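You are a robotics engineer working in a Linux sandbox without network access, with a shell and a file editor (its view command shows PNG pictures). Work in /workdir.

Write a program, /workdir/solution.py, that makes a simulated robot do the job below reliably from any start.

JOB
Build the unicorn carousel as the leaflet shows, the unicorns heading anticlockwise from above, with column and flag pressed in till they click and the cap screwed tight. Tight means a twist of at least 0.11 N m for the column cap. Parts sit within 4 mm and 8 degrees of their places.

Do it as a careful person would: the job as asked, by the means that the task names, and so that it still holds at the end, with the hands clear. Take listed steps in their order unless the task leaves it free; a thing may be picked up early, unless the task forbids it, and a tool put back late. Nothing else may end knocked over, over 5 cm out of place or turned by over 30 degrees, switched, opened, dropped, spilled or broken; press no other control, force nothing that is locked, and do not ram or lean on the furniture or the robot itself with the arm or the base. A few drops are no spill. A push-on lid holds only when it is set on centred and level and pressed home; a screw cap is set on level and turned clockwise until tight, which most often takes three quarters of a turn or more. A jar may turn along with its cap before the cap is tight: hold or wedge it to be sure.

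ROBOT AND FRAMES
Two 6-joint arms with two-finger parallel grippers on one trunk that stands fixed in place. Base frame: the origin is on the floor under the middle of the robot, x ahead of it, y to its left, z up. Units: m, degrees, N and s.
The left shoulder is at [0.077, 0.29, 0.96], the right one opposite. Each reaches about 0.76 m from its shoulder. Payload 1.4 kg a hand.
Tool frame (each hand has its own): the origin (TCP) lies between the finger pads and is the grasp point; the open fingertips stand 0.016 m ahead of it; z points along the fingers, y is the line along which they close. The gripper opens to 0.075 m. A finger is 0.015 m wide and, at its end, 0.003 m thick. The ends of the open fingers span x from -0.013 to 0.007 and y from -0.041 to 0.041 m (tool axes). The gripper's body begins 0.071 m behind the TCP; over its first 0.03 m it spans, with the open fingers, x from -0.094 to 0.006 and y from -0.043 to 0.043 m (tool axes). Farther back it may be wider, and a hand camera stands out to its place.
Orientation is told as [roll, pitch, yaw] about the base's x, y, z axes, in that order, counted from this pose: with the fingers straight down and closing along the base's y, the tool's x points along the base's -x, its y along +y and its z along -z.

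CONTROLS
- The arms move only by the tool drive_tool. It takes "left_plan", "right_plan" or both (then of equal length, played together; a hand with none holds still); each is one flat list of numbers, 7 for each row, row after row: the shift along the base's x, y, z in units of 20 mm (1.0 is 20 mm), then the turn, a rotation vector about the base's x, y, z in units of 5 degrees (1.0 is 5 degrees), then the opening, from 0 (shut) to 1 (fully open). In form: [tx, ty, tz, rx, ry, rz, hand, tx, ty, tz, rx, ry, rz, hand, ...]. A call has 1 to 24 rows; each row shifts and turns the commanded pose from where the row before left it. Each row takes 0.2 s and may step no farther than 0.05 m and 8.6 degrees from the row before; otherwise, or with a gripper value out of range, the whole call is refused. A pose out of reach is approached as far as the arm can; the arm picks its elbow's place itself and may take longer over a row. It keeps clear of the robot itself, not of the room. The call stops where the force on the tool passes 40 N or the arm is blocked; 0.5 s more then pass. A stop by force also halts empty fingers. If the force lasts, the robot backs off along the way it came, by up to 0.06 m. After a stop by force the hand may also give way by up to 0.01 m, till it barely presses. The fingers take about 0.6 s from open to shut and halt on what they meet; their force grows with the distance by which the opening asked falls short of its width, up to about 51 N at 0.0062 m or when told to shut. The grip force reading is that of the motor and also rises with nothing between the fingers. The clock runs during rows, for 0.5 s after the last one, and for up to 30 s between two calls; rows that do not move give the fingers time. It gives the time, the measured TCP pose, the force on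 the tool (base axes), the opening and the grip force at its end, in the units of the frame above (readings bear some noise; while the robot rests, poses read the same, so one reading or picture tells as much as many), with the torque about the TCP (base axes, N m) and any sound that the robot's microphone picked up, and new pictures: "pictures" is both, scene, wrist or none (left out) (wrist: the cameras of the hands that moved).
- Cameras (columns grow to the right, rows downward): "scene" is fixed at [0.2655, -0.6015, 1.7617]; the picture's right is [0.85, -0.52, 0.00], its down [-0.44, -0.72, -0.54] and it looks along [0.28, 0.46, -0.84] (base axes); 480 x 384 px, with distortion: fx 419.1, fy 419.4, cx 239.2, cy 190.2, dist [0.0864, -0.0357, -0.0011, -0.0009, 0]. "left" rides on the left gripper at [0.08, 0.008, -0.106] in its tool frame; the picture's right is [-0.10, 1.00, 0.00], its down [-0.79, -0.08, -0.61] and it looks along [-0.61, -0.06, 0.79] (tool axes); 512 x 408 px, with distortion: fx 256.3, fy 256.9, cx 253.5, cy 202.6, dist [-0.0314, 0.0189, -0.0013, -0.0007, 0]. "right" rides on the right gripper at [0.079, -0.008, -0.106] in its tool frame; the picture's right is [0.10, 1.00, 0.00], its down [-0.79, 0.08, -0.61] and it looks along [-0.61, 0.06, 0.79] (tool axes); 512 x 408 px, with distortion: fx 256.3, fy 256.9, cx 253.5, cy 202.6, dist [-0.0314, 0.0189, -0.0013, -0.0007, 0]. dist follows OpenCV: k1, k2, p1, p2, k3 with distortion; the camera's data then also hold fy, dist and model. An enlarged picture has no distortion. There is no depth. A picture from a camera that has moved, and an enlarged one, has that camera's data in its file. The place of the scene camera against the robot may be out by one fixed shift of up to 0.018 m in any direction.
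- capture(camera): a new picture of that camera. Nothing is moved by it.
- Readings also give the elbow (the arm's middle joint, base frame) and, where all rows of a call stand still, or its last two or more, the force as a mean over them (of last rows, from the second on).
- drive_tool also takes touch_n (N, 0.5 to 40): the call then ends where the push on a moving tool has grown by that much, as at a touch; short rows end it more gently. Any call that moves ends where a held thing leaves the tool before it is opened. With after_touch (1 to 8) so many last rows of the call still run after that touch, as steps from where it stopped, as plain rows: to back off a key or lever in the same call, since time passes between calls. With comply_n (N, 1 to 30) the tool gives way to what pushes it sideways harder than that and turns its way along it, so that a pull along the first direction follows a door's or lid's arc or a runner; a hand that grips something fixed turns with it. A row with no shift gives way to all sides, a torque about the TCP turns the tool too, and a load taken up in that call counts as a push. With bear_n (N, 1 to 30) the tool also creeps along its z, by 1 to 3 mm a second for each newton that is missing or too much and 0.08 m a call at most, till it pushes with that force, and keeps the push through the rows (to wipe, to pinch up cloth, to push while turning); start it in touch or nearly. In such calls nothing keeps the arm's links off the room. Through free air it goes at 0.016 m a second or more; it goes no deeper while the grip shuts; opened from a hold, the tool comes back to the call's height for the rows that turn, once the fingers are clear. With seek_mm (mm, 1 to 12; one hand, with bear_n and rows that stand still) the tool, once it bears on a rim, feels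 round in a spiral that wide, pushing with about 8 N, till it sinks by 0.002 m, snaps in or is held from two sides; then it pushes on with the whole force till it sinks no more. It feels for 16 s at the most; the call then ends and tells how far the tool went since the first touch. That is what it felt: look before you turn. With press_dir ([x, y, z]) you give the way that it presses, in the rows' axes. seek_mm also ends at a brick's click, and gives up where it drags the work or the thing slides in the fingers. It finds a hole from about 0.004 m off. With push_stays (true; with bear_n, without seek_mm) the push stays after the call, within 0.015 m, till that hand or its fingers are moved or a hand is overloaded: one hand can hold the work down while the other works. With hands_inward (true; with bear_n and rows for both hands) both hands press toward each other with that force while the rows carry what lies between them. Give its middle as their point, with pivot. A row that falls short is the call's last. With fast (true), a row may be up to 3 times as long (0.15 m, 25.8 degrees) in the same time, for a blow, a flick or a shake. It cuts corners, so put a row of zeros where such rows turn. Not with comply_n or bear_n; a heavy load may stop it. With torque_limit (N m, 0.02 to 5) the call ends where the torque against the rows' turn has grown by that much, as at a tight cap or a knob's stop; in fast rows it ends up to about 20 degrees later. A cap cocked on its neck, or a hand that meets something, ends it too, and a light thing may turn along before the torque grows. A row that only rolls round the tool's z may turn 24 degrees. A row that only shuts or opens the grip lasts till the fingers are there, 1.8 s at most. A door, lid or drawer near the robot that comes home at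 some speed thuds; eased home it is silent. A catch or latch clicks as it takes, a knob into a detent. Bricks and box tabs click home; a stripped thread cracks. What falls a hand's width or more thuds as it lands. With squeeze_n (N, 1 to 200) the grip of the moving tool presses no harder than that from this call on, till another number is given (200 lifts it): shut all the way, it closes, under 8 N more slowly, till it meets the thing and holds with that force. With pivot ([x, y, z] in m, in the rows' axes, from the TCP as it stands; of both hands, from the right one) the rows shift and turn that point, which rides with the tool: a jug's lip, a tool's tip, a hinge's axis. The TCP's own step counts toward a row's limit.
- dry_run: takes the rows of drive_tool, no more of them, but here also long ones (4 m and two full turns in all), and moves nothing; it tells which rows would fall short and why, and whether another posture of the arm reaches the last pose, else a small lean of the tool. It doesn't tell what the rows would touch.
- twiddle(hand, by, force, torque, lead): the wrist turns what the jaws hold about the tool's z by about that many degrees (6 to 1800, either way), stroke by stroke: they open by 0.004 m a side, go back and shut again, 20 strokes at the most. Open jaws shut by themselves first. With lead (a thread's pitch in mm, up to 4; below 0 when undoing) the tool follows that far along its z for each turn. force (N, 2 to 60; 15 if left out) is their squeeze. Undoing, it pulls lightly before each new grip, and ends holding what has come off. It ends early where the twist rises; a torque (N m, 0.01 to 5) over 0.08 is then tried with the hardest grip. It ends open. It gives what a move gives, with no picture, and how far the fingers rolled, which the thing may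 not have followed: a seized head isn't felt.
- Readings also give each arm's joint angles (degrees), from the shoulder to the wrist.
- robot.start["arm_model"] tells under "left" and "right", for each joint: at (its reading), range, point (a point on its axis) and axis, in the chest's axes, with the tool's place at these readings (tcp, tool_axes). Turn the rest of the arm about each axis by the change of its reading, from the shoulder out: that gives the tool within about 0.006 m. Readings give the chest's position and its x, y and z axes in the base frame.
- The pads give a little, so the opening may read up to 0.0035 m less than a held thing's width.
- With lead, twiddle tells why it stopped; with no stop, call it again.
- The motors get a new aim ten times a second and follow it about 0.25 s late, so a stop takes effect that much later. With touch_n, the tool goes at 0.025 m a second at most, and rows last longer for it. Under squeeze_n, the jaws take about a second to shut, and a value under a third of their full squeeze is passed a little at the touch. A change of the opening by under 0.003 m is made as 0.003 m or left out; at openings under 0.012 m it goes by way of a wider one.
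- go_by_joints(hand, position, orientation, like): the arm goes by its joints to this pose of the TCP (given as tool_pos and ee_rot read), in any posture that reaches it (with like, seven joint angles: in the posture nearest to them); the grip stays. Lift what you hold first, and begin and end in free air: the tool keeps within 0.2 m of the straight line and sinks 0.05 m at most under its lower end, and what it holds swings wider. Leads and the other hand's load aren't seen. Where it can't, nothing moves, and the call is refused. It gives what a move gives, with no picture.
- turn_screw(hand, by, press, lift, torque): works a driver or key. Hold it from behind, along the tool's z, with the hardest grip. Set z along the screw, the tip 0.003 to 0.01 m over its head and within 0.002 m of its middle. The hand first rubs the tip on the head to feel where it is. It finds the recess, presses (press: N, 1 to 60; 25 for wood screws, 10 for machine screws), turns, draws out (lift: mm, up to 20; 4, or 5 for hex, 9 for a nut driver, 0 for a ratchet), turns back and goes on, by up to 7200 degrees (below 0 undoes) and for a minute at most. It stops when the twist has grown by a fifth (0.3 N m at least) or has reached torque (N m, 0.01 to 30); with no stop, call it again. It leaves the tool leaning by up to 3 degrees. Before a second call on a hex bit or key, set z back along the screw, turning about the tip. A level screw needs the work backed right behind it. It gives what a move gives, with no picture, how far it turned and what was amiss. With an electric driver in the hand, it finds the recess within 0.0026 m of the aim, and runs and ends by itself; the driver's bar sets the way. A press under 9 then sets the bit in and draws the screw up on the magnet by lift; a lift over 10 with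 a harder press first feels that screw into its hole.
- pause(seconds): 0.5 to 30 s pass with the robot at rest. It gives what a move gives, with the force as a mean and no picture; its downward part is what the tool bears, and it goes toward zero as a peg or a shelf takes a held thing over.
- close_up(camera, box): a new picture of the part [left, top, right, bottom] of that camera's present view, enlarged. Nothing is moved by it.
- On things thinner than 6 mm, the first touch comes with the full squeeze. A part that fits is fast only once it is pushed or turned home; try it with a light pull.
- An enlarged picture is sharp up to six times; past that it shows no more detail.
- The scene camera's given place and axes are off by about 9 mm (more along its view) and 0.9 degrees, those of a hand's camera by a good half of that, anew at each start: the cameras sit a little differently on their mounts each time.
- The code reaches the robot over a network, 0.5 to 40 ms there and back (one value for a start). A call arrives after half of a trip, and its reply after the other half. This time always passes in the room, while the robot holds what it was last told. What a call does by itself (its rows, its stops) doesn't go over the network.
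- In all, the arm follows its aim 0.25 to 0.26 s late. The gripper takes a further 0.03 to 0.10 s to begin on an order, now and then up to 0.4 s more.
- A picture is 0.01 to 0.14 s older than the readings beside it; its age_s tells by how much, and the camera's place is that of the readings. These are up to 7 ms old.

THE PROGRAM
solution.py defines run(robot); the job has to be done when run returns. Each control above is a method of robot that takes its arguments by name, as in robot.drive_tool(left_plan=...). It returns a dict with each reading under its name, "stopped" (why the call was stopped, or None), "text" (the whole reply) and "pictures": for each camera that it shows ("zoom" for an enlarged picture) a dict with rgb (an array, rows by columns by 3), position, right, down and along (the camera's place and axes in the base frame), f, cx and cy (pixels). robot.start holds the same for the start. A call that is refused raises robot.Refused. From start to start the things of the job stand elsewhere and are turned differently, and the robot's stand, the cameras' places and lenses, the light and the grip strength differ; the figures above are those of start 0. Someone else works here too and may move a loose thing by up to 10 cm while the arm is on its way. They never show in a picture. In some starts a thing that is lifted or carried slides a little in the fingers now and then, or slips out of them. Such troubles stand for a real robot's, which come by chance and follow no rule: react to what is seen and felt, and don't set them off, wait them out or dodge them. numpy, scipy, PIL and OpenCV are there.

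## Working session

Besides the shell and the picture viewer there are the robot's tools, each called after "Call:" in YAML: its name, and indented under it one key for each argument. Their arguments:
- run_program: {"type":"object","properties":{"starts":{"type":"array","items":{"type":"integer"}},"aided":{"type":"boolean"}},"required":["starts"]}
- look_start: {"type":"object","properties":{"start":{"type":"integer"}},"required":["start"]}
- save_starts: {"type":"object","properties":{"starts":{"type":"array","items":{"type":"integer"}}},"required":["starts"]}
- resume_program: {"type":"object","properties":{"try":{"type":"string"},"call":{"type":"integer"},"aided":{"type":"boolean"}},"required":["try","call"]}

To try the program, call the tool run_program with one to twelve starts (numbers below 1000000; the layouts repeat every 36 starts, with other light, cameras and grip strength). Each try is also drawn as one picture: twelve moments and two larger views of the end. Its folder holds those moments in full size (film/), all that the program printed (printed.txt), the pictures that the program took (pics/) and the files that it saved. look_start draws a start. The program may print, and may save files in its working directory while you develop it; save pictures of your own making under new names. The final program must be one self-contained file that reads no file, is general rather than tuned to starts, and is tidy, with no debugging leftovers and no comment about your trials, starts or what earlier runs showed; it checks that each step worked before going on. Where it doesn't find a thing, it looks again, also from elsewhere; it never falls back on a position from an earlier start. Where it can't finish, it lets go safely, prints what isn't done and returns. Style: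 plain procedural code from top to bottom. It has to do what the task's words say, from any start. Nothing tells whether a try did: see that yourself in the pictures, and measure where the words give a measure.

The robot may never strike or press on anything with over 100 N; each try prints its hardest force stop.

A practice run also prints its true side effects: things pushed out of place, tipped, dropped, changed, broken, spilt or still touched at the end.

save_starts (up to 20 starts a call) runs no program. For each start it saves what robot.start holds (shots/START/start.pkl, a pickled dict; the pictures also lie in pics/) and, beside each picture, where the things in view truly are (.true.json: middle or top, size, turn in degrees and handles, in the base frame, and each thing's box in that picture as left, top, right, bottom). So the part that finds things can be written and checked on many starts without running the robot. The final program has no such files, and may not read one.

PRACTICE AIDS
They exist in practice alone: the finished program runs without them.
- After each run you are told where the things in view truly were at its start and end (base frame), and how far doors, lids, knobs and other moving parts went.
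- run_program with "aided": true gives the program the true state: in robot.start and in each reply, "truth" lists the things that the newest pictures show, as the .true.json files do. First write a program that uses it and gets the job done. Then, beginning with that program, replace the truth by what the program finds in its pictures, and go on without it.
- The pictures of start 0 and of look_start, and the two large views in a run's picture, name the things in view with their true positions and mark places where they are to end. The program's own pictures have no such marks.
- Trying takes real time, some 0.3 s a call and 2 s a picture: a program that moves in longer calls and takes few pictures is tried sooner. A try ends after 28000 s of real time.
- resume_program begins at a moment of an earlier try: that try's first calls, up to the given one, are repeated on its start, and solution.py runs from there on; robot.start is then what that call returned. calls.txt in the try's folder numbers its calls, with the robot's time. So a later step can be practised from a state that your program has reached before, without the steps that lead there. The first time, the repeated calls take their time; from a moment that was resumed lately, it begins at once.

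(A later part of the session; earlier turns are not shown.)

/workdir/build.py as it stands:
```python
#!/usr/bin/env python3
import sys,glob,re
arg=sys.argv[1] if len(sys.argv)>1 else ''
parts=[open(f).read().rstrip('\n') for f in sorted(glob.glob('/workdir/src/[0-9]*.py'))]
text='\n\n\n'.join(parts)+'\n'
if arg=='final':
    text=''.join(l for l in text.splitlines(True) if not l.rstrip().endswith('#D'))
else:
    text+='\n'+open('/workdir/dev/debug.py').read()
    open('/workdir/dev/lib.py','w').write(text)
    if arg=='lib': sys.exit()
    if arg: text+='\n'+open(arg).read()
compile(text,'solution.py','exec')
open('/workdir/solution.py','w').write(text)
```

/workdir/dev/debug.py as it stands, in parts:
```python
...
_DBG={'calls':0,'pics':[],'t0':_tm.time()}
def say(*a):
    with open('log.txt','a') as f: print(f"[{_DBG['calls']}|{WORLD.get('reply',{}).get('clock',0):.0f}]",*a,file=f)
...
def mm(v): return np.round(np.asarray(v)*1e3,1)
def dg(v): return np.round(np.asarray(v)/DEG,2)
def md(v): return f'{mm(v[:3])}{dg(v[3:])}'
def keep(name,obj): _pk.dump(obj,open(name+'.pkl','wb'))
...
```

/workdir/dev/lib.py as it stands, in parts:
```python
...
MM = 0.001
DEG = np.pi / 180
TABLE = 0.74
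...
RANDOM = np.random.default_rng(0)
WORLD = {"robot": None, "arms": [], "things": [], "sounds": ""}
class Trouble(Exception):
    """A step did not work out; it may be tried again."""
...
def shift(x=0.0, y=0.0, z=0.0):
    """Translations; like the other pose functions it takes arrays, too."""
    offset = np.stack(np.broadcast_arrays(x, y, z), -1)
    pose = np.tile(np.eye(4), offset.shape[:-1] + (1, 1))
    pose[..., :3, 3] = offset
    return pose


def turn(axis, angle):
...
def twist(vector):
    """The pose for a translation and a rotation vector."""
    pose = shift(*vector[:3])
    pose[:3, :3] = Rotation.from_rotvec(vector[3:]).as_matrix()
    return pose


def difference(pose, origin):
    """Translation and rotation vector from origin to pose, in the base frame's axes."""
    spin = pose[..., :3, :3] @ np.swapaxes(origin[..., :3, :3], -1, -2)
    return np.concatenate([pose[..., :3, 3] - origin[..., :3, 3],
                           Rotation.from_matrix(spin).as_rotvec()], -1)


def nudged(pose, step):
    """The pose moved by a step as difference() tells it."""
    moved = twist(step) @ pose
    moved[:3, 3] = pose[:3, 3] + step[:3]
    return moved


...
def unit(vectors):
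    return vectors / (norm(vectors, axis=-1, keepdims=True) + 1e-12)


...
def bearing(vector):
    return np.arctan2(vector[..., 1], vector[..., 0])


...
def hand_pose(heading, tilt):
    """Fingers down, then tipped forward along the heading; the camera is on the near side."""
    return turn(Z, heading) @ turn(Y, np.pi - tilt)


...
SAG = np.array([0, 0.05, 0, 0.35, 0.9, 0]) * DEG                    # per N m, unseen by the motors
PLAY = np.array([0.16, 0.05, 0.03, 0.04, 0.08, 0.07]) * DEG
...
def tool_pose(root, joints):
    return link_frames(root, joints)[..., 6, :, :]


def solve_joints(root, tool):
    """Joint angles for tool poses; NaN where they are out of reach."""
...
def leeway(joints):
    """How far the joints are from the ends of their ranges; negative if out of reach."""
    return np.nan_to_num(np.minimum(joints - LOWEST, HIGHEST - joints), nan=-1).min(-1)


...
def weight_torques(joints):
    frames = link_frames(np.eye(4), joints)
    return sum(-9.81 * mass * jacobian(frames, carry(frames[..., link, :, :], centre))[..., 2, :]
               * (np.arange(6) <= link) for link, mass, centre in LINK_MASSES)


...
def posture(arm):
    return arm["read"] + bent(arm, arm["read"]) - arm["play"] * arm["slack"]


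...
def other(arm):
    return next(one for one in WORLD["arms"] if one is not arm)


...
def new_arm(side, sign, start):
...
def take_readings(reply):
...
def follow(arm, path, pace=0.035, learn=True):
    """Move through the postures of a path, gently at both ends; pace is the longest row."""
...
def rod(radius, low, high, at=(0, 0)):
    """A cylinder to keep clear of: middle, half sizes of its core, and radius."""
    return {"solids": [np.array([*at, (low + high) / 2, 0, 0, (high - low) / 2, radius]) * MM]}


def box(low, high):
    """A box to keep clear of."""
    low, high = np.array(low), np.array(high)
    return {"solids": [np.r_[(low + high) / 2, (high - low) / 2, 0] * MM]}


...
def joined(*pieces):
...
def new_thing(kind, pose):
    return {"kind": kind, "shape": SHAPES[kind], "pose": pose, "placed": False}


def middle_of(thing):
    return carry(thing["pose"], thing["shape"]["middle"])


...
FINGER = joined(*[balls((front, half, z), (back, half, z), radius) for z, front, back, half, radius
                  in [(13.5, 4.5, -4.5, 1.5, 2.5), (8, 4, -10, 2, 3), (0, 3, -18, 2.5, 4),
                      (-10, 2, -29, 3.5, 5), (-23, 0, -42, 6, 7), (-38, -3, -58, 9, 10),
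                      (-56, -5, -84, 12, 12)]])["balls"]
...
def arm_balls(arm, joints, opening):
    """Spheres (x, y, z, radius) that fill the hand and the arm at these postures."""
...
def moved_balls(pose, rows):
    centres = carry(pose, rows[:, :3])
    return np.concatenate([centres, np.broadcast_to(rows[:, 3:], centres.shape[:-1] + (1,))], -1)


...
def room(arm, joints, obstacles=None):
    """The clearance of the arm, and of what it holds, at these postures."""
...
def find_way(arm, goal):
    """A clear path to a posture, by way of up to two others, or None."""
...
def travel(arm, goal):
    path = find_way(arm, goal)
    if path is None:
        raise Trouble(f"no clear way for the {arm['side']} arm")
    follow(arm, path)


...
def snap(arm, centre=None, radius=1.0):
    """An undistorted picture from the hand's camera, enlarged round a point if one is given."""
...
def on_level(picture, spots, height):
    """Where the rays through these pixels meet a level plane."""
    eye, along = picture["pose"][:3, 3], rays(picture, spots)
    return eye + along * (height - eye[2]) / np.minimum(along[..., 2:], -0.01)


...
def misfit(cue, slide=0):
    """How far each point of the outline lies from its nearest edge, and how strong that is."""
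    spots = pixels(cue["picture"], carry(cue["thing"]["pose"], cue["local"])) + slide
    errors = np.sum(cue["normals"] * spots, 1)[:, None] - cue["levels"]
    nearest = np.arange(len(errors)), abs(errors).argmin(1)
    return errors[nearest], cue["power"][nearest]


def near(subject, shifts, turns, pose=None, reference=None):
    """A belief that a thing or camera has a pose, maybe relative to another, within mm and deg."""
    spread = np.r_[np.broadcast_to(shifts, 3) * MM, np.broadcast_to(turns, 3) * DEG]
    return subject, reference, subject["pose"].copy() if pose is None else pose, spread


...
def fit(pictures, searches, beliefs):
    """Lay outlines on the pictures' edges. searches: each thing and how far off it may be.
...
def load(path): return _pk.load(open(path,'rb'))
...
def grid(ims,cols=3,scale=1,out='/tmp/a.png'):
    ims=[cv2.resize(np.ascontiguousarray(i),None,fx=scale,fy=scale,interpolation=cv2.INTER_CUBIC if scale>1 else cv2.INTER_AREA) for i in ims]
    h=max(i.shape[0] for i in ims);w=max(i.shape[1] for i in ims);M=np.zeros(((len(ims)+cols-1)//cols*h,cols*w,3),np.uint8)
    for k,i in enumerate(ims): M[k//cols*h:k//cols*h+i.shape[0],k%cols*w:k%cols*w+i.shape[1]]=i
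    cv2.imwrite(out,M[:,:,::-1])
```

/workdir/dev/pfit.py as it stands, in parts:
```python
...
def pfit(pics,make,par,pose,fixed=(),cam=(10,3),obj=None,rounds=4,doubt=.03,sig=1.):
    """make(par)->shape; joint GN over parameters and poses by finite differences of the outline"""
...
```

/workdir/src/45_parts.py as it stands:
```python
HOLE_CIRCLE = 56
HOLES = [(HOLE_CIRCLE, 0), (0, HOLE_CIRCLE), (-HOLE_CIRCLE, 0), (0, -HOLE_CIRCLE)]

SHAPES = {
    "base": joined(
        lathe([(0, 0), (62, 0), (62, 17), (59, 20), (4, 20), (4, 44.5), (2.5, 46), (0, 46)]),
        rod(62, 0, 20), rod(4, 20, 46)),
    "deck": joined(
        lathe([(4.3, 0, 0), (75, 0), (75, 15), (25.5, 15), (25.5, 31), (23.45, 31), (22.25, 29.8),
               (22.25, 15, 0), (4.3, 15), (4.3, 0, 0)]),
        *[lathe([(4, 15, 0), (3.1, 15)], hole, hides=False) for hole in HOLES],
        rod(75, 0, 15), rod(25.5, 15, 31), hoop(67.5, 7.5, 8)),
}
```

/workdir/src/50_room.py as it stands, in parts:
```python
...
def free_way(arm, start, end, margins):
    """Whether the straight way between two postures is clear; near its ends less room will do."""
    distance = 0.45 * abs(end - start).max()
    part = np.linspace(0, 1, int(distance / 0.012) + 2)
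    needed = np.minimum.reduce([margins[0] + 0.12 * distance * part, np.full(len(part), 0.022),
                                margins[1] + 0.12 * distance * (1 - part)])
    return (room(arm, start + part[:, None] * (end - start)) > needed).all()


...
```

View /tmp/a.png

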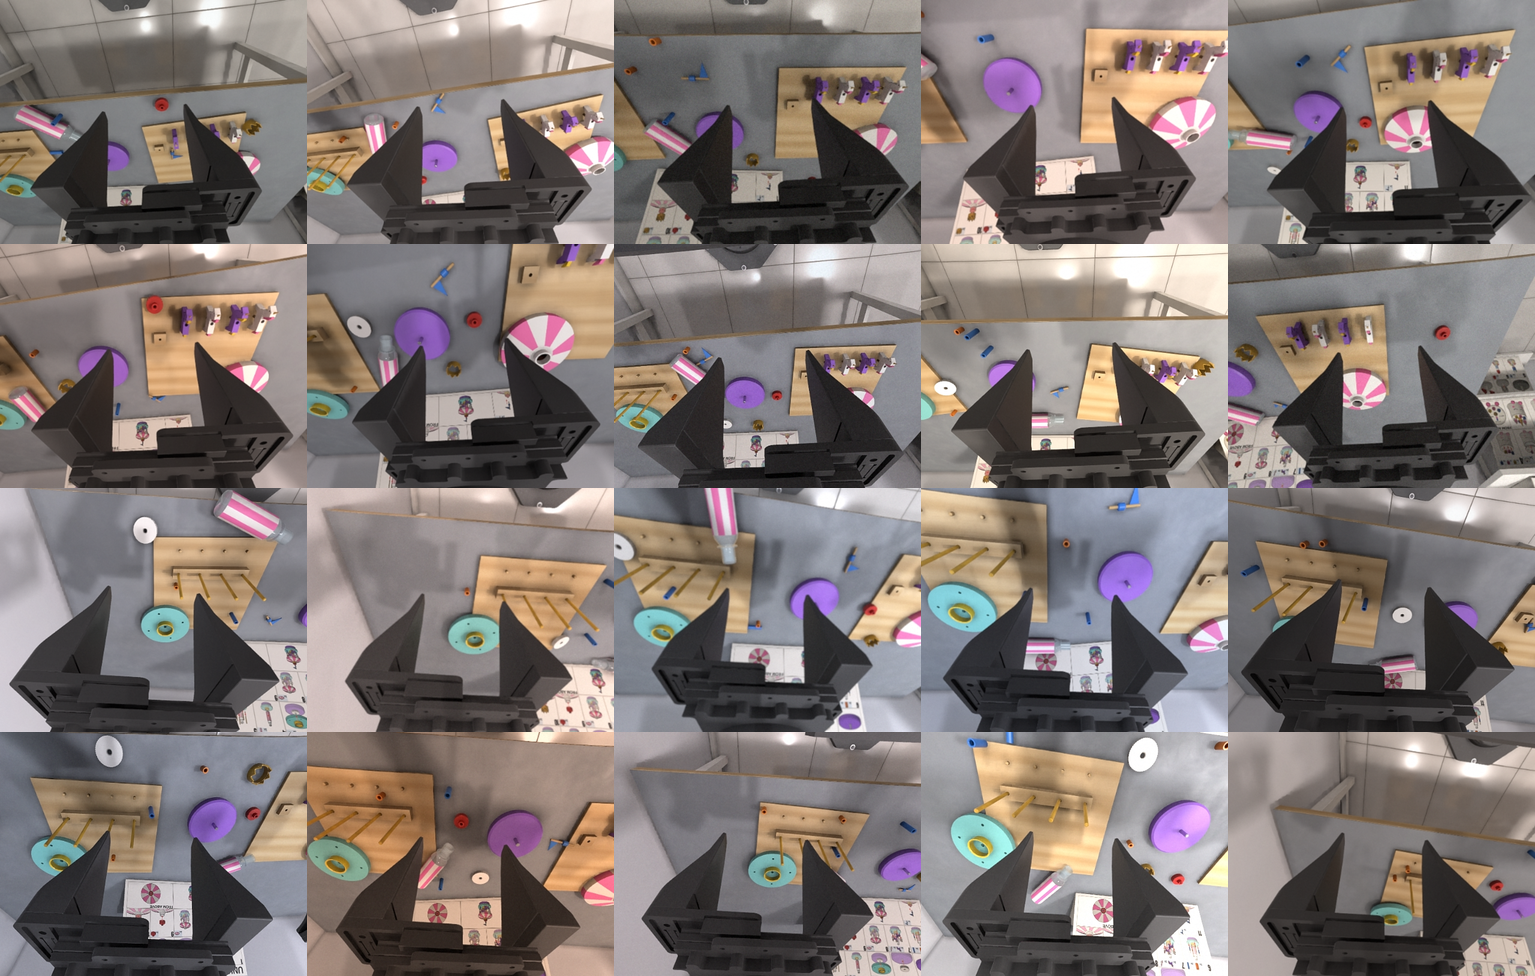

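```bash
cd /workdir; python3 - <<'EOF'
import re
s=open('src/45_parts.py').read()
s=s.replace("(62, 17), (59, 20), (4, 20), (4, 44.5), (2.5, 46), (0, 46)]),\n        rod(62, 0, 20), rod(4, 20, 46))","(62, 18), (58, 22), (3.9, 22), (3.9, 44.6), (2.7, 46), (0, 46)]),\n        rod(62, 0, 22), rod(4, 22, 46))")
open('src/45_parts.py','w').write(s)
EOF
cat > src/65_views.py <<'EOF'
# ---------------------------------------------------------------------------------------- views

def viewpoints(arm, centre, radius, distances, elevations, obstacles=None, count=4000):
    """Random clear postures from which the hand's camera sees a ball whole, and the eyes' places."""
    lens = arm["lens"]
    spots = RANDOM.uniform(0, arm["size"], (count, 2))
    sights = unit(np.c_[(spots - [lens["cx"], lens["cy"]]) / lens["f"], np.ones(count)])
    ranges = RANDOM.uniform(*distances, count)
    hand = arm_balls(arm, np.zeros(6), arm["width"])[:2 * len(FINGER) + 12]
    hand = moved_balls(inv(tool_pose(arm["root"], np.zeros(6)) @ arm["mount"]), hand)
    spare = np.arccos(sights @ unit(hand[:, :3]).T) - hand[:, 3] / norm(hand[:, :3], axis=1)
    rim = np.minimum(spots, arm["size"] - spots).min(1) / lens["f"] * sights[:, 2] ** 2
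    good = (np.minimum(spare.min(1), rim) > 0.9 * radius / ranges) & (sights[:, 2] > 0.8)
    sights, ranges = np.tile(sights[good], (count, 1))[:count], np.tile(ranges[good], count)[:count]
    if not good.any():
        return np.zeros((0, 6)), np.zeros((0, 3))
    heading = bearing(centre - arm["root"][:3, 3]) + RANDOM.uniform(-110, 110, count) * DEG
    cameras = (hand_pose(heading, RANDOM.uniform(-35, 95, count) * DEG)
               @ turn(Z, RANDOM.uniform(-50, 50, count) * DEG) @ arm["mount"])
    along = np.einsum("nij,nj->ni", cameras[:, :3, :3], sights)
    cameras[:, :3, 3] = centre - along * ranges[:, None]
    joints = solve_joints(arm["root"], cameras @ inv(arm["mount"]))
    elevation = np.arcsin(-along[:, 2]) / DEG
    good = (leeway(joints) > 3 * DEG) & (elevation > elevations[0]) & (elevation < elevations[1])
    joints, eyes = joints[good][:250], cameras[good, :3, 3][:250]
    good = room(arm, joints, obstacles) > 0.025 if len(joints) else []
    return joints[good], eyes[good]


def go_to_one(arm, postures, costs):
    """Travel to the cheapest of some postures that there is a way to."""
    for i in np.argsort(costs)[:4]:
        path = find_way(arm, postures[i])
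        if path:
            follow(arm, path)
            return
    raise Trouble(f"no posture for the {arm['side']} arm to go to")


def effort(arm, postures):
    return norm((postures - posture(arm)) * [1, 1, 1, 0.5, 0.5, 0.3], axis=-1)


def park(arm):
    """Draw the arm back to its own side."""
    rest = np.array([15 * arm["sign"], -15, 90, 75, 0, 0]) * DEG
    if effort(arm, rest) > 5 * DEG:
        travel(arm, rest)


# ---------------------------------------------------------------------------------- calibration

CALIBRATION_SPREAD = np.r_[[6 * MM] * 3, [DEG] * 3, [3 * MM] * 3, [0.5 * DEG] * 3,
                           0, [1.5 * DEG] * 5, [0.3] * 12]


def set_calibration(arm, values):
    values = values * CALIBRATION_SPREAD
    arm.update(root=arm["stand"] @ twist(values[:6]), mount=arm["given mount"] @ twist(values[6:12]),
               offset=values[12:18], sag=SAG * (1 + values[18:24]), play=PLAY * (1 + values[24:]))


def solve_calibration(base, views):
    """Fit both arms' errors and the base's place to the views; gives each view's misfit."""
    count = len(CALIBRATION_SPREAD)

    def misfits(values):
        base["pose"] = shift(*values[-2:] * 0.01, TABLE)
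        errors = []
        for arm, own, part in zip(WORLD["arms"], views, values[:-2].reshape(2, count)):
            set_calibration(arm, part)
            if own:
                read, torques, slack, seen, weights = map(np.array, zip(*own))
                joints = read + arm["offset"] + arm["sag"] * torques - arm["play"] * slack
                error = difference(tool_pose(arm["root"], joints) @ arm["mount"] @ seen, base["pose"])
                errors.append(np.einsum("nij,nj->ni", weights, error))
        return np.concatenate(errors)

    first = np.r_[np.zeros(2 * count), base["pose"][:2, 3] / 0.01]
    result = least_squares(lambda values: np.r_[misfits(values).ravel(), values[:-2]], first,
                           method="lm", xtol=1e-4, ftol=1e-4)
    WORLD["calibration"] = result.x  #D
    return norm(misfits(result.x), axis=1)


def view_base(arm, base, doubt):
    """One sighting of the base for the calibration, or None."""
    picture = snap(arm, middle_of(base), 0.07 + doubt)
    trial = dict(base)
    for attempt in range(20):
        jitter = RANDOM.normal(0, min(attempt, 1), 6) * np.repeat([0.4 * doubt, 2.5 * DEG], 3)
        trial["pose"] = nudged(base["pose"], jitter * [1, 1, 1, 1, 1, 0])
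        information = fit([picture], [(trial, doubt + 0.01)], [near(trial, 40, 10, base["pose"])])
        if trial["match"][0] > 0.7 and trial["points"][0] > 120:
            spread = inv(information) / 4 + np.diag(np.r_[[0.25 * MM] * 3, [0.06 * DEG] * 2, 1] ** 2)
            return (arm["read"], weight_torques(arm["read"]), arm["slack"],
                    inv(picture["pose"]) @ trial["pose"], np.linalg.cholesky(inv(spread)).T)
    return None


def calibrate(base):
    """Look at the base from many postures and learn how the arms and cameras truly stand."""
    views = [[], []]
    for arm, own in zip(WORLD["arms"], views):
        park(other(arm))
        been = [posture(arm)]
        for _ in range(14):
            postures, _ = viewpoints(arm, middle_of(base), 0.075 if own else 0.09, (0.22, 0.45),
                                     (35 if own else 55, 85))
            apart = norm((postures[:, None] - np.array(been)) * [2, 1, 1, 1, 1, 0.6], axis=2).min(1)
            go_to_one(arm, postures, -apart if own else effort(arm, postures))
            been.append(posture(arm))
            view = view_base(arm, base, 0.04 if len(own) < 2 else 0.015)
            if view:
                own.append(view)
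                misfits = solve_calibration(base, views)
                say("cal", arm["side"], len(postures), dg(been[-1]), misfits[-1].round(1))  #D
            if len(own) == 9:
                break
    return misfits
EOF
cat > dev/t_cal.py <<'EOF'
def begin(robot):
    WORLD['robot']=robot;WORLD['arms']=[new_arm('left',1,robot.start),new_arm('right',-1,robot.start)];take_readings(robot.start)
def run(robot):
    begin(robot)
    slab={'kind':'slab','shape':joined(box((100,-900,700),(1200,900,885))),'pose':np.eye(4)}
    wall={'kind':'wall','shape':joined(box((0,-260,700),(500,260,1020))),'pose':shift(.55)}
    stand={'kind':'stand','shape':joined(box((-200,-400,0),(130,400,920))),'pose':np.eye(4)}
    WORLD['things']=[slab,wall,stand]
    L,R=WORLD['arms'];park(R);park(L)
    ps,_=viewpoints(L,np.array([.48,0,TABLE]),.13,(.38,.5),(55,90));go_to_one(L,ps,effort(L,ps))
    p=snap(L);hsv=cv2.cvtColor(p['smooth']/255,cv2.COLOR_RGB2HSV)
    m=(hsv[...,0]>250)&(hsv[...,0]<300)&(hsv[...,1]>.3)&(hsv[...,2]>.2)
    n,lab,st,cen=cv2.connectedComponentsWithStats(m.astype(np.uint8));k=1+st[1:,4].argmax()
    c=on_level(p,cen[k],TABLE+.02);base=new_thing('base',shift(c[0],c[1],TABLE));wall['pose']=shift(c[0]+.16,c[1])
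    say('rough',mm(c),L['lens'],R['lens']);_DBG['keep']=1
    t=_tm.time();mis=calibrate(base);print('cal time',round(_tm.time()-t),'misfit',mis.round(1),'base',mm(base['pose'][:3,3]))
    for a,v in zip(WORLD['arms'],WORLD['calibration'][:-2].reshape(2,-1)):
        w=v*CALIBRATION_SPREAD;say(a['side'],'root',md(w[:6]),'mount',md(w[6:12]),'off',dg(w[12:18]),'sag',w[18:24],'play',w[24:],'lag',dg(a['lag']).ravel())
    cal=_DBG['pics'];_DBG['pics']=[];bx=base['pose'][0,3];drift=[]
    for a in (R,L):
        park(other(a))
        for y in (0,.25,.48):
            for x in (bx-.14,bx+.12):
                c=np.array([x,y*a['sign'],TABLE])
                ps,eyes=viewpoints(a,c,.12,(.36,.55),(40,90))
                if not len(ps): say('no view',c);continue
                go_to_one(a,ps,effort(a,ps)*.3+unit(c-eyes)[:,2]);drift.append(snap(a,c,.17)['drift']);say('tile',c,len(ps),unit(c-_DBG['pics'][-1]['pose'][:3,3]))
        c=np.array([bx+.3,0,.86]);ps,eyes=viewpoints(a,c,.15,(.4,.6),(15,50))
        if len(ps): go_to_one(a,ps,effort(a,ps));snap(a,c,.3)
    say('drift',md(np.abs(drift).max(0)))
    keep('survey',dict(pics=_DBG['pics'],cal=cal,base=base['pose'],arms=WORLD['arms']))
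EOF
./build.py dev/t_cal.py
```

```text
(no output)
```

Call:
run_program:
  starts: [0,3]

```text
start 0: the program ran to its end; ended at 154 s after 76 calls; force stops 0; side effects: none; picture: runs/014_start0/film.png
truly, at the start (base frame, m): carousel base middle [0.592, -0.027, 0.763], turned -73.0 degrees; bearing disc middle [0.679, -0.226, 0.754], turned -39.0 degrees; carousel deck middle [0.736, -0.44, 0.764], turned -144.0 degrees; carousel pole middle [0.544, -0.281, 0.811], turned -89.0 degrees; long straw middle [0.427, -0.12, 0.76], turned -94.0 degrees; foam unicorn middle [0.502, 0.33, 0.779], turned -175.0 degrees; carousel pole middle [0.545, -0.331, 0.811], turned -89.0 degrees; short straw middle [0.4, -0.39, 0.749], turned -148.0 degrees; foam unicorn middle [0.507, 0.28, 0.779], turned -175.0 degrees; carousel pole middle [0.546, -0.381, 0.811], turned -89.0 degrees; long straw middle [0.564, -0.197, 0.745], turned -1.0 degrees; foam unicorn middle [0.511, 0.23, 0.779], turned -175.0 degrees; carousel pole middle [0.547, -0.431, 0.811], turned -89.0 degrees; short straw middle [0.572, -0.488, 0.758], turned -89.0 degrees; foam unicorn middle [0.516, 0.18, 0.779], turned -175.0 degrees; striped canopy middle [0.682, 0.376, 0.775], turned -94.0 degrees
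truly, at the end (base frame, m): carousel base middle [0.592, -0.027, 0.763], turned -73.0 degrees; bearing disc middle [0.679, -0.226, 0.754], turned -39.0 degrees; carousel deck middle [0.736, -0.44, 0.764], turned -144.0 degrees; carousel pole middle [0.544, -0.281, 0.811], turned -89.0 degrees; long straw middle [0.427, -0.12, 0.76], turned -94.0 degrees; foam unicorn middle [0.502, 0.33, 0.779], turned -175.0 degrees; carousel pole middle [0.545, -0.331, 0.811], turned -89.0 degrees; short straw middle [0.4, -0.39, 0.749], turned -148.0 degrees; foam unicorn middle [0.507, 0.28, 0.779], turned -175.0 degrees; carousel pole middle [0.546, -0.381, 0.811], turned -89.0 degrees; long straw middle [0.564, -0.197, 0.745], turned -1.0 degrees; foam unicorn middle [0.511, 0.23, 0.779], turned -175.0 degrees; carousel pole middle [0.547, -0.431, 0.811], turned -89.0 degrees; short straw middle [0.572, -0.488, 0.758], turned -89.0 degrees; foam unicorn middle [0.516, 0.18, 0.779], turned -175.0 degrees; striped canopy middle [0.682, 0.376, 0.775], turned -94.0 degrees
cal time 36 misfit [6.9 1.3 2.6 1.9 2.  0.9 3.8 1.5 0.7 1.2 1.1 1.1 1.3 1.8 1.2 1.4 0.8 1.3] base [586.3 -31.7 740. ]

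start 3: the program ran to its end; ended at 153 s after 78 calls; force stops 0; side effects: none; picture: runs/014_start3/film.png
truly, at the start (base frame, m): carousel base middle [0.374, -0.037, 0.763], turned -76.0 degrees; bearing disc middle [0.309, -0.551, 0.745], turned -172.0 degrees; carousel deck middle [0.487, -0.426, 0.764], turned 2.0 degrees; carousel pole middle [0.327, -0.277, 0.811], turned -90.0 degrees; long straw middle [0.274, -0.059, 0.76], turned 171.0 degrees; foam unicorn middle [0.326, 0.357, 0.779], turned 177.0 degrees; carousel pole middle [0.327, -0.327, 0.811], turned -90.0 degrees; short straw middle [0.326, -0.244, 0.758], turned -45.0 degrees; foam unicorn middle [0.323, 0.307, 0.779], turned 177.0 degrees; carousel pole middle [0.327, -0.377, 0.811], turned -90.0 degrees; foam unicorn middle [0.32, 0.257, 0.779], turned 177.0 degrees; carousel pole middle [0.327, -0.427, 0.811], turned -90.0 degrees; short straw middle [0.233, -0.171, 0.749], turned -19.0 degrees; foam unicorn middle [0.317, 0.207, 0.779], turned 177.0 degrees; striped canopy middle [0.495, 0.37, 0.776], turned -32.0 degrees; roof crown middle [0.524, -0.05, 0.752], turned -165.0 degrees
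truly, at the end (base frame, m): carousel base middle [0.374, -0.037, 0.763], turned -76.0 degrees; bearing disc middle [0.309, -0.551, 0.745], turned -172.0 degrees; carousel deck middle [0.487, -0.426, 0.764], turned 2.0 degrees; long straw middle [0.274, -0.059, 0.76], turned 171.0 degrees; foam unicorn middle [0.326, 0.357, 0.779], turned 177.0 degrees; foam unicorn middle [0.323, 0.307, 0.779], turned 177.0 degrees; foam unicorn middle [0.32, 0.257, 0.779], turned 177.0 degrees; short straw middle [0.233, -0.171, 0.749], turned -19.0 degrees; foam unicorn middle [0.317, 0.207, 0.779], turned 177.0 degrees; striped canopy middle [0.495, 0.37, 0.776], turned -32.0 degrees; roof crown middle [0.524, -0.05, 0.752], turned -165.0 degrees; striped column middle [0.267, -0.24, 0.77], turned 130.0 degrees; column cap middle [0.494, 0.224, 0.76], turned 89.0 degrees; roof flag middle [0.227, 0.434, 0.745], turned -121.0 degrees; carousel first parts board middle [0.416, 0.251, 0.756], turned -93.0 degrees; carousel second parts board middle [0.39, -0.35, 0.753], turned -90.0 degrees
cal time 37 misfit [2.3 0.8 1.4 1.  2.5 5.  1.8 1.9 2.4 1.1 1.1 1.4 1.4 1.4 1.9 0.8 1.9 1.2] base [366.3 -35.5 740. ]
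```

```bash
cd /workdir; grep -v "cal \|tile" runs/014_start0/log.txt runs/014_start3/log.txt | cut -d: -f2-; grep "cal left\|tile" runs/014_start0/log.txt; cd dev; python3 - <<'EOF'
from lib import *
d=load('../runs/014_start0/survey.pkl');grid([p['rgb'][::-1,::-1] for p in d['pics']],5,.6)
EOF
```

```text
[4|8] rough [581.6 -23.2 760. ] {'f': 256.3, 'cx': 253.5, 'cy': 202.6} {'f': 256.3, 'cx': 253.5, 'cy': 202.6}
[46|109] left root [-2.7  2.  -0.9][ 0.25 -0.83 -0.22] mount [ 5.5 -2.4 -3.1][ 0.51  0.28 -0.17] off [ 0.   -0.1   0.26 -0.21  1.16  0.24] sag [ 0.   -0.05  0.    0.04 -0.11  0.  ] play [-0.14  0.52 -0.46  0.25  0.22 -0.13] lag [-0.18 -1.02 -1.23 -0.94 -1.09 -0.5   0.62  1.45  0.74  1.12  1.25  0.96]
[46|109] right root [ 2.7 -2.  -5.4][-0.05 -0.72 -0.98] mount [2.2 4.1 0. ][0.64 0.06 0.  ] off [ 0.    0.01 -0.27  3.06 -1.77  0.9 ] sag [ 0.   -0.02  0.    0.01 -0.07  0.  ] play [ 0.12  0.17 -0.   -0.01  0.45 -0.06] lag [-0.36 -1.3  -0.98 -1.04 -0.94 -1.16  0.57  1.01  0.79  0.74  0.98  1.41]
[76|154] drift [0.7 0.5 0.4][0.13 0.2  0.18]
[4|10] rough [368.1 -20.8 760. ] {'f': 256.3, 'cx': 253.5, 'cy': 202.6} {'f': 256.3, 'cx': 253.5, 'cy': 202.6}
[48|107] left root [ 4.9  1.8 -5.3][ 0.5  -0.81  1.04] mount [-0.4  5.2 -3.5][ 0.57 -0.   -0.27] off [ 0.   -0.05  0.11  3.57  2.16 -2.15] sag [ 0.    0.02  0.   -0.11  0.3   0.  ] play [-0.08  0.18 -0.11 -0.13 -0.78  0.15] lag [-0.54 -0.98 -0.69 -0.85 -0.77 -1.29  0.23  1.28  0.86  0.45  0.98  0.66]
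[48|107] right root [-4.9 -1.8 -3. ][ 0.01 -1.03  0.37] mount [-2.3 -1.6  1.8][ 0.76 -0.1   0.14] off [ 0.    0.36 -0.23  0.37 -0.49  0.32] sag [ 0.    0.24  0.    0.29 -0.16  0.  ] play [-0.07 -0.03  0.06  0.1   0.42  0.15] lag [-0.54 -0.41 -1.63 -0.74 -0.97 -1.18  0.1   1.4   0.59  1.32  0.72  1.06]
[78|153] drift [0.7 0.7 0.4][0.06 0.14 0.11]
[6|10] cal left 2 [-16.47  38.42  70.08  73.99  17.24 -79.45] 0.5
[8|15] cal left 116 [-60.4   53.87  33.15  68.11 -12.59 -38.82] 1.2
[10|21] cal left 112 [-13.03  25.79  75.89  78.19  19.83 103.16] 1.4
[12|24] cal left 89 [-33.38  11.87  99.55  25.74 -11.7   36.33] 0.7
[14|28] cal left 87 [-49.09  42.09  62.82  77.3  -20.37  77.97] 1.4
[17|39] cal left 89 [-47.18   9.22 104.42  24.8  -24.24 -71.22] 0.8
[19|43] cal left 103 [-3.47 53.1  36.9  68.61 15.96 10.05] 4.0
[21|46] cal left 111 [-19.4   24.11  88.57  44.84  39.14   5.99] 1.5
[23|49] cal left 104 [-32.17  43.36  55.19  47.16 -17.03  13.76] 0.7
[48|112] tile [0.45 0.   0.74] 171 [ 0.35  0.43 -0.83]
[50|114] tile [0.71 0.   0.74] 52 [ 0.56  0.38 -0.73]
[52|116] tile [ 0.45 -0.25  0.74] 161 [ 0.22  0.26 -0.94]
[54|118] tile [ 0.71 -0.25  0.74] 91 [ 0.63  0.12 -0.77]
[56|121] tile [ 0.45 -0.48  0.74] 161 [ 0.42  0.05 -0.9 ]
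[58|123] tile [ 0.71 -0.48  0.74] 71 [ 0.7  -0.03 -0.71]
[63|132] tile [0.45 0.   0.74] 198 [ 0.38 -0.26 -0.89]
[66|140] tile [0.71 0.   0.74] 31 [ 0.57 -0.37 -0.73]
[68|142] tile [0.45 0.25 0.74] 172 [ 0.34 -0.2  -0.92]
[70|144] tile [0.71 0.25 0.74] 71 [ 0.68 -0.17 -0.71]
[72|146] tile [0.45 0.48 0.74] 210 [ 0.46  0.26 -0.85]
[74|150] tile [0.71 0.48 0.74] 61 [ 0.54 -0.04 -0.84]
```

View /tmp/a.png

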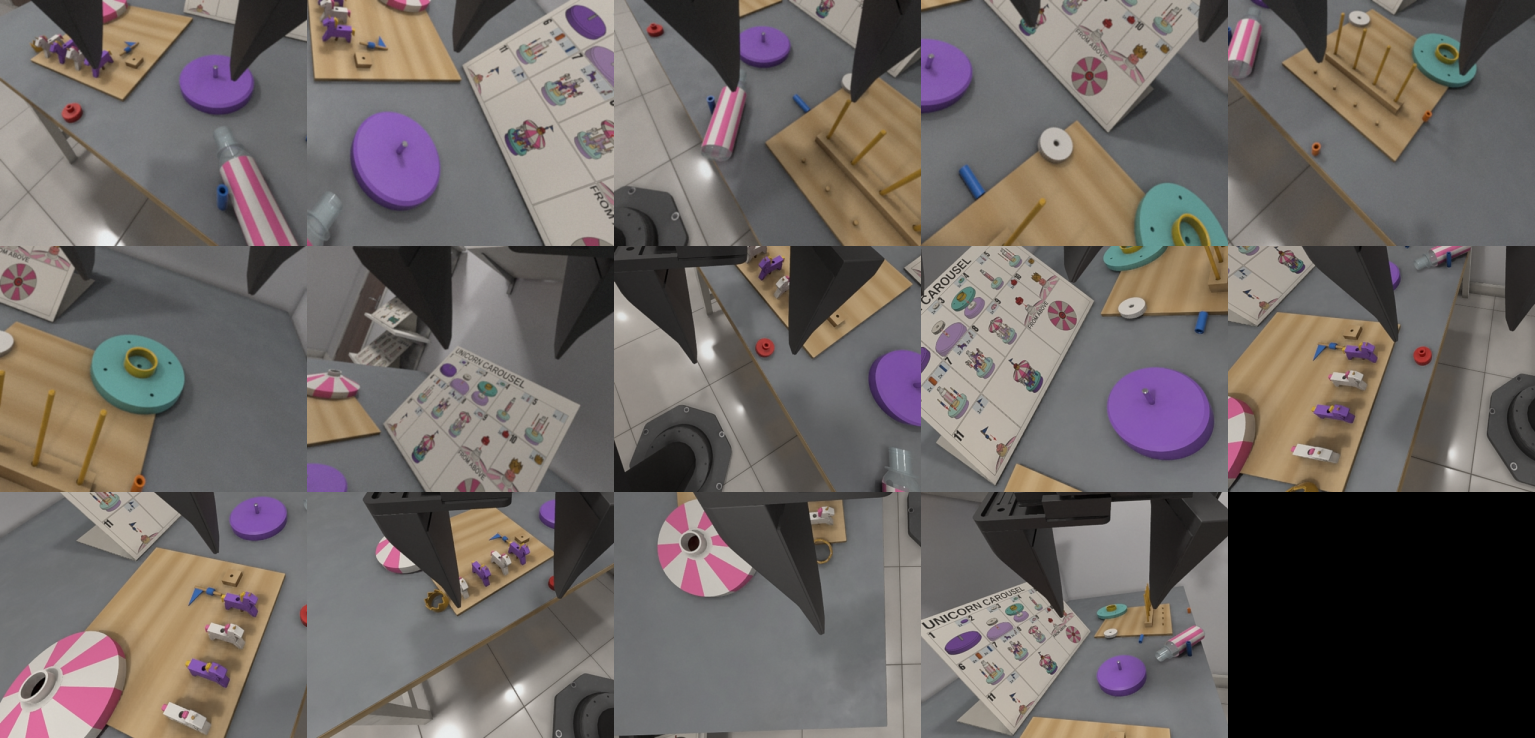

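```bash
cd /workdir
python3 - <<'EOF'
s=open('/workdir/dev/t_cal.py').read()
s=s[:s.index("    cal=_DBG['pics']")]+'''
    _DBG['pics']=[];bx=base['pose'][0,3];far=bx>.5;off=base['pose'][:3,3]-([.592,-.027,.74] if far else [.374,-.037,.74])
    T={'column':(.447,-.142,.761,.1),'cap':(.415,.132,.75,.03),'crown':(.499,.381,.757,.032),'flag':(.583,.178,.755,.045),'canopy':(.682,.376,.775,.095),'unicorn':(.502,.33,.779,.05),'straw':(.427,-.12,.76,.03),'short':(.4,-.39,.75,.025),'pole':(.547,-.431,.811,.075),'rboard':(.6,-.35,.75,.2),'lboard':(.62,.25,.75,.2)} if far else {'column':(.267,-.24,.77,.1),'cap':(.494,.224,.76,.03),'crown':(.524,-.05,.752,.032),'flag':(.227,.434,.745,.045),'unicorn':(.317,.207,.779,.05),'canopy':(.495,.37,.776,.095),'rboard':(.39,-.35,.753,.2),'lboard':(.416,.251,.756,.2)}
    if not far: wall['pose']=shift(.6,0)
    slab['shape']=joined(box((100,-900,700),(1200,900,875)));tags=[]
    for a in (R,L):
        park(other(a))
        for name,(x,y,z,r) in T.items():
            if (y>0)!=(a is L): continue
            c=np.array([x,y,z])+off;been=[]
            for k in range(5 if r<.15 else 3):
                ps,eyes=viewpoints(a,c,min(r,.13),(.2,.36) if r<.15 else (.4,.55),(15,75),count=12000)
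                if not len(ps): say('no view',name);continue
                d=unit(eyes-c);cost=-norm(d[:,None]-np.array(been),axis=2).min(1) if been else d[:,2]
                try: go_to_one(a,ps,cost)
                except Trouble: continue
                q0=a['read'].copy();out=[]
                for i in range(2): take_readings(robot.pause(seconds=.5));out.append(dg(a['read']-q0));q0=a['read'].copy()
                if k==0: say('creep',*out)
                p=snap(a,c,r*1.1);been.append(unit(p['pose'][:3,3]-c));_DBG['pics'][-1].update(tag=name,c=c)
    keep('parts',dict(pics=_DBG['pics'],base=base['pose'],arms=WORLD['arms']))
'''
open('/workdir/dev/t_parts.py','w').write(s)
EOF
./build.py dev/t_parts.py
```

```text
(no output)
```

Call:
run_program:
  starts: [0,3]

```text
start 0: the program crashed; ended at 314 s after 167 calls; force stops 0; side effects: none; picture: runs/015_start0/film.png
truly, at the start (base frame, m): carousel base middle [0.592, -0.027, 0.763], turned -73.0 degrees; bearing disc middle [0.679, -0.226, 0.754], turned -39.0 degrees; carousel deck middle [0.736, -0.44, 0.764], turned -144.0 degrees; carousel pole middle [0.544, -0.281, 0.811], turned -89.0 degrees; long straw middle [0.427, -0.12, 0.76], turned -94.0 degrees; foam unicorn middle [0.502, 0.33, 0.779], turned -175.0 degrees; carousel pole middle [0.545, -0.331, 0.811], turned -89.0 degrees; short straw middle [0.4, -0.39, 0.749], turned -148.0 degrees; foam unicorn middle [0.507, 0.28, 0.779], turned -175.0 degrees; carousel pole middle [0.546, -0.381, 0.811], turned -89.0 degrees; long straw middle [0.564, -0.197, 0.745], turned -1.0 degrees; foam unicorn middle [0.511, 0.23, 0.779], turned -175.0 degrees; carousel pole middle [0.547, -0.431, 0.811], turned -89.0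 degrees; short straw middle [0.572, -0.488, 0.758], turned -89.0 degrees; foam unicorn middle [0.516, 0.18, 0.779], turned -175.0 degrees; striped canopy middle [0.682, 0.376, 0.775], turned -94.0 degrees
truly, at the end (base frame, m): carousel base middle [0.592, -0.027, 0.763], turned -73.0 degrees; bearing disc middle [0.679, -0.226, 0.754], turned -39.0 degrees; carousel deck middle [0.736, -0.44, 0.764], turned -144.0 degrees; carousel pole middle [0.544, -0.281, 0.811], turned -89.0 degrees; long straw middle [0.427, -0.12, 0.76], turned -94.0 degrees; foam unicorn middle [0.502, 0.33, 0.779], turned -175.0 degrees; carousel pole middle [0.545, -0.331, 0.811], turned -89.0 degrees; short straw middle [0.4, -0.39, 0.749], turned -148.0 degrees; foam unicorn middle [0.507, 0.28, 0.779], turned -175.0 degrees; carousel pole middle [0.546, -0.381, 0.811], turned -89.0 degrees; long straw middle [0.564, -0.197, 0.745], turned -1.0 degrees; foam unicorn middle [0.511, 0.23, 0.779], turned -175.0 degrees; carousel pole middle [0.547, -0.431, 0.811], turned -89.0 degrees; short straw middle [0.572, -0.488, 0.758], turned -89.0 degrees; foam unicorn middle [0.516, 0.18, 0.779], turned -175.0 degrees; striped canopy middle [0.682, 0.376, 0.775], turned -94.0 degrees
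cal time 37 misfit [6.3 1.1 1.8 1.3 0.8 1.2 1.5 1.3 1.4 1.  1.7 1.3 0.8 2.2 2.6 2.1 1.9 0.9] base [586.8 -31.1 740. ]
Traceback (most recent call last):
  File "solution.py", line 1026, in run
    try: go_to_one(a,ps,cost)
         ~~~~~~~~~^^^^^^^^^^^
  File "solution.py", line 860, in go_to_one
    path = find_way(arm, postures[i])
  File "solution.py", line 557, in find_way
    starts += [i] * leaves
              ~~~~^~~~~~~~
TypeError: can't multiply sequence by non-int of type 'numpy.bool'

start 3: the program crashed; ended at 198 s after 95 calls; force stops 0; side effects: none; picture: runs/015_start3/film.png
truly, at the start (base frame, m): carousel base middle [0.374, -0.037, 0.763], turned -76.0 degrees; bearing disc middle [0.309, -0.551, 0.745], turned -172.0 degrees; carousel deck middle [0.487, -0.426, 0.764], turned 2.0 degrees; carousel pole middle [0.327, -0.277, 0.811], turned -90.0 degrees; long straw middle [0.274, -0.059, 0.76], turned 171.0 degrees; foam unicorn middle [0.326, 0.357, 0.779], turned 177.0 degrees; carousel pole middle [0.327, -0.327, 0.811], turned -90.0 degrees; short straw middle [0.326, -0.244, 0.758], turned -45.0 degrees; foam unicorn middle [0.323, 0.307, 0.779], turned 177.0 degrees; carousel pole middle [0.327, -0.377, 0.811], turned -90.0 degrees; foam unicorn middle [0.32, 0.257, 0.779], turned 177.0 degrees; carousel pole middle [0.327, -0.427, 0.811], turned -90.0 degrees; short straw middle [0.233, -0.171, 0.749], turned -19.0 degrees; foam unicorn middle [0.317, 0.207, 0.779], turned 177.0 degrees; striped canopy middle [0.495, 0.37, 0.776], turned -32.0 degrees; roof crown middle [0.524, -0.05, 0.752], turned -165.0 degrees
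truly, at the end (base frame, m): carousel base middle [0.374, -0.037, 0.763], turned -76.0 degrees; bearing disc middle [0.309, -0.551, 0.745], turned -172.0 degrees; carousel deck middle [0.487, -0.426, 0.764], turned 2.0 degrees; long straw middle [0.274, -0.059, 0.76], turned 171.0 degrees; foam unicorn middle [0.326, 0.357, 0.779], turned 177.0 degrees; short straw middle [0.326, -0.244, 0.758], turned -45.0 degrees; foam unicorn middle [0.323, 0.307, 0.779], turned 177.0 degrees; long straw middle [0.221, -0.225, 0.76], turned 46.0 degrees; foam unicorn middle [0.32, 0.257, 0.779], turned 177.0 degrees; carousel pole middle [0.327, -0.427, 0.811], turned -90.0 degrees; short straw middle [0.233, -0.171, 0.749], turned -19.0 degrees; foam unicorn middle [0.317, 0.207, 0.779], turned 177.0 degrees; striped canopy middle [0.495, 0.37, 0.776], turned -32.0 degrees; roof crown middle [0.524, -0.05, 0.752], turned -165.0 degrees; striped column middle [0.267, -0.24, 0.77], turned 130.0 degrees; column cap middle [0.494, 0.224, 0.76], turned 89.0 degrees
cal time 37 misfit [2.4 0.9 1.5 1.6 1.3 3.  2.6 2.  2.5 1.  0.9 3.  3.1 3.  0.8 1.8 3.  1.9] base [366.5 -36.1 740. ]
Traceback (most recent call last):
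  File "solution.py", line 1026, in run
    try: go_to_one(a,ps,cost)
         ~~~~~~~~~^^^^^^^^^^^
  File "solution.py", line 860, in go_to_one
    path = find_way(arm, postures[i])
  File "solution.py", line 557, in find_way
    starts += [i] * leaves
              ~~~~^~~~~~~~
TypeError: can't multiply sequence by non-int of type 'numpy.bool'
```

```bash
cd /workdir; sed -i 's/    return (room(arm, start + part\[:, None\] \* (end - start)) > needed).all()/    return bool((room(arm, start + part[:, None] * (end - start)) > needed).all())/' src/50_room.py; grep -h "creep\|EVENT\|no view" runs/015_start*/log.txt; ./build.py dev/t_parts.py
```

```text
[46|111] creep [-0.06 -0.21  0.01 -0.48 -0.4  -0.72] [-0.01 -0.02  0.04 -0.03 -0.   -0.  ]
[57|146] creep [ 0.08 -0.03 -0.02 -0.   -0.01  0.64] [ 0.01  0.01 -0.03 -0.01 -0.   -0.  ]
[70|186] creep [-0.13 -0.    0.05 -0.25 -0.    0.42] [-0.01 -0.    0.02  0.    0.   -0.01]
[81|221] creep [-0.01 -0.01  0.03 -0.77  0.31  0.4 ] [-0.02  0.02  0.02 -0.01  0.   -0.01]
[92|256] creep [ 0.01  0.04 -0.05 -0.22  0.55  0.36] [ 0.01 -0.01  0.01  0.01  0.    0.  ]
[101|285] creep [ 0.03  0.02  0.01 -0.19  0.33  0.49] [-0.02  0.    0.01 -0.   -0.02 -0.  ]
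[48|115] creep [-0.03 -0.02 -0.02 -0.   -0.14 -0.62] [ 0.   -0.02  0.03 -0.04  0.    0.  ]
[62|159] creep [-0.05  0.02 -0.08 -0.01 -0.25 -0.61] [-0.01  0.01 -0.03 -0.01 -0.02  0.  ]
```

Call:
run_program:
  starts: [0,3]

```text
start 0: the program ran to its end; ended at 505 s after 272 calls; force stops 0; side effects: none; picture: runs/016_start0/film.png
truly, at the start (base frame, m): carousel base middle [0.592, -0.027, 0.763], turned -73.0 degrees; bearing disc middle [0.679, -0.226, 0.754], turned -39.0 degrees; carousel deck middle [0.736, -0.44, 0.764], turned -144.0 degrees; carousel pole middle [0.544, -0.281, 0.811], turned -89.0 degrees; long straw middle [0.427, -0.12, 0.76], turned -94.0 degrees; foam unicorn middle [0.502, 0.33, 0.779], turned -175.0 degrees; carousel pole middle [0.545, -0.331, 0.811], turned -89.0 degrees; short straw middle [0.4, -0.39, 0.749], turned -148.0 degrees; foam unicorn middle [0.507, 0.28, 0.779], turned -175.0 degrees; carousel pole middle [0.546, -0.381, 0.811], turned -89.0 degrees; long straw middle [0.564, -0.197, 0.745], turned -1.0 degrees; foam unicorn middle [0.511, 0.23, 0.779], turned -175.0 degrees; carousel pole middle [0.547, -0.431, 0.811], turned -89.0 degrees; short straw middle [0.572, -0.488, 0.758], turned -89.0 degrees; foam unicorn middle [0.516, 0.18, 0.779], turned -175.0 degrees; striped canopy middle [0.682, 0.376, 0.775], turned -94.0 degrees
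truly, at the end (base frame, m): carousel base middle [0.592, -0.027, 0.763], turned -73.0 degrees; bearing disc middle [0.679, -0.226, 0.754], turned -39.0 degrees; carousel deck middle [0.736, -0.44, 0.764], turned -144.0 degrees; carousel pole middle [0.544, -0.281, 0.811], turned -89.0 degrees; long straw middle [0.427, -0.12, 0.76], turned -94.0 degrees; foam unicorn middle [0.502, 0.33, 0.779], turned -175.0 degrees; carousel pole middle [0.545, -0.331, 0.811], turned -89.0 degrees; short straw middle [0.4, -0.39, 0.749], turned -148.0 degrees; foam unicorn middle [0.507, 0.28, 0.779], turned -175.0 degrees; carousel pole middle [0.546, -0.381, 0.811], turned -89.0 degrees; long straw middle [0.564, -0.197, 0.745], turned -1.0 degrees; foam unicorn middle [0.511, 0.23, 0.779], turned -175.0 degrees; carousel pole middle [0.547, -0.431, 0.811], turned -89.0 degrees; short straw middle [0.572, -0.488, 0.758], turned -89.0 degrees; foam unicorn middle [0.516, 0.18, 0.779], turned -175.0 degrees; striped canopy middle [0.682, 0.376, 0.775], turned -94.0 degrees
cal time 40 misfit [2.8 1.1 0.8 2.1 1.9 1.3 1.6 1.5 0.6 1.4 1.5 2.8 1.2 2.2 3.6 1.3 1.4 2.6] base [586.7 -30.3 740. ]

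start 3: the program ran to its end; ended at 398 s after 210 calls; force stops 0; side effects: none; picture: runs/016_start3/film.png
truly, at the start (base frame, m): carousel base middle [0.374, -0.037, 0.763], turned -76.0 degrees; bearing disc middle [0.309, -0.551, 0.745], turned -172.0 degrees; carousel deck middle [0.487, -0.426, 0.764], turned 2.0 degrees; carousel pole middle [0.327, -0.277, 0.811], turned -90.0 degrees; long straw middle [0.274, -0.059, 0.76], turned 171.0 degrees; foam unicorn middle [0.326, 0.357, 0.779], turned 177.0 degrees; carousel pole middle [0.327, -0.327, 0.811], turned -90.0 degrees; short straw middle [0.326, -0.244, 0.758], turned -45.0 degrees; foam unicorn middle [0.323, 0.307, 0.779], turned 177.0 degrees; carousel pole middle [0.327, -0.377, 0.811], turned -90.0 degrees; foam unicorn middle [0.32, 0.257, 0.779], turned 177.0 degrees; carousel pole middle [0.327, -0.427, 0.811], turned -90.0 degrees; short straw middle [0.233, -0.171, 0.749], turned -19.0 degrees; foam unicorn middle [0.317, 0.207, 0.779], turned 177.0 degrees; striped canopy middle [0.495, 0.37, 0.776], turned -32.0 degrees; roof crown middle [0.524, -0.05, 0.752], turned -165.0 degrees
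truly, at the end (base frame, m): carousel base middle [0.374, -0.037, 0.763], turned -76.0 degrees; bearing disc middle [0.309, -0.551, 0.745], turned -172.0 degrees; carousel deck middle [0.487, -0.426, 0.764], turned 2.0 degrees; carousel pole middle [0.327, -0.277, 0.811], turned -90.0 degrees; long straw middle [0.274, -0.059, 0.76], turned 171.0 degrees; foam unicorn middle [0.326, 0.357, 0.779], turned 177.0 degrees; carousel pole middle [0.327, -0.327, 0.811], turned -90.0 degrees; foam unicorn middle [0.323, 0.307, 0.779], turned 177.0 degrees; carousel pole middle [0.327, -0.377, 0.811], turned -90.0 degrees; foam unicorn middle [0.32, 0.257, 0.779], turned 177.0 degrees; carousel pole middle [0.327, -0.427, 0.811], turned -90.0 degrees; short straw middle [0.233, -0.171, 0.749], turned -19.0 degrees; foam unicorn middle [0.317, 0.207, 0.779], turned 177.0 degrees; striped canopy middle [0.495, 0.37, 0.776], turned -32.0 degrees; roof crown middle [0.524, -0.05, 0.752], turned -165.0 degrees; striped column middle [0.267, -0.24, 0.77], turned 130.0 degrees
cal time 36 misfit [1.9 1.  3.3 1.2 0.8 3.2 2.6 2.6 2.9 0.9 2.2 1.  1.2 2.1 2.4 2.1 0.7 1.8] base [366.2 -35.8 740. ]
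```

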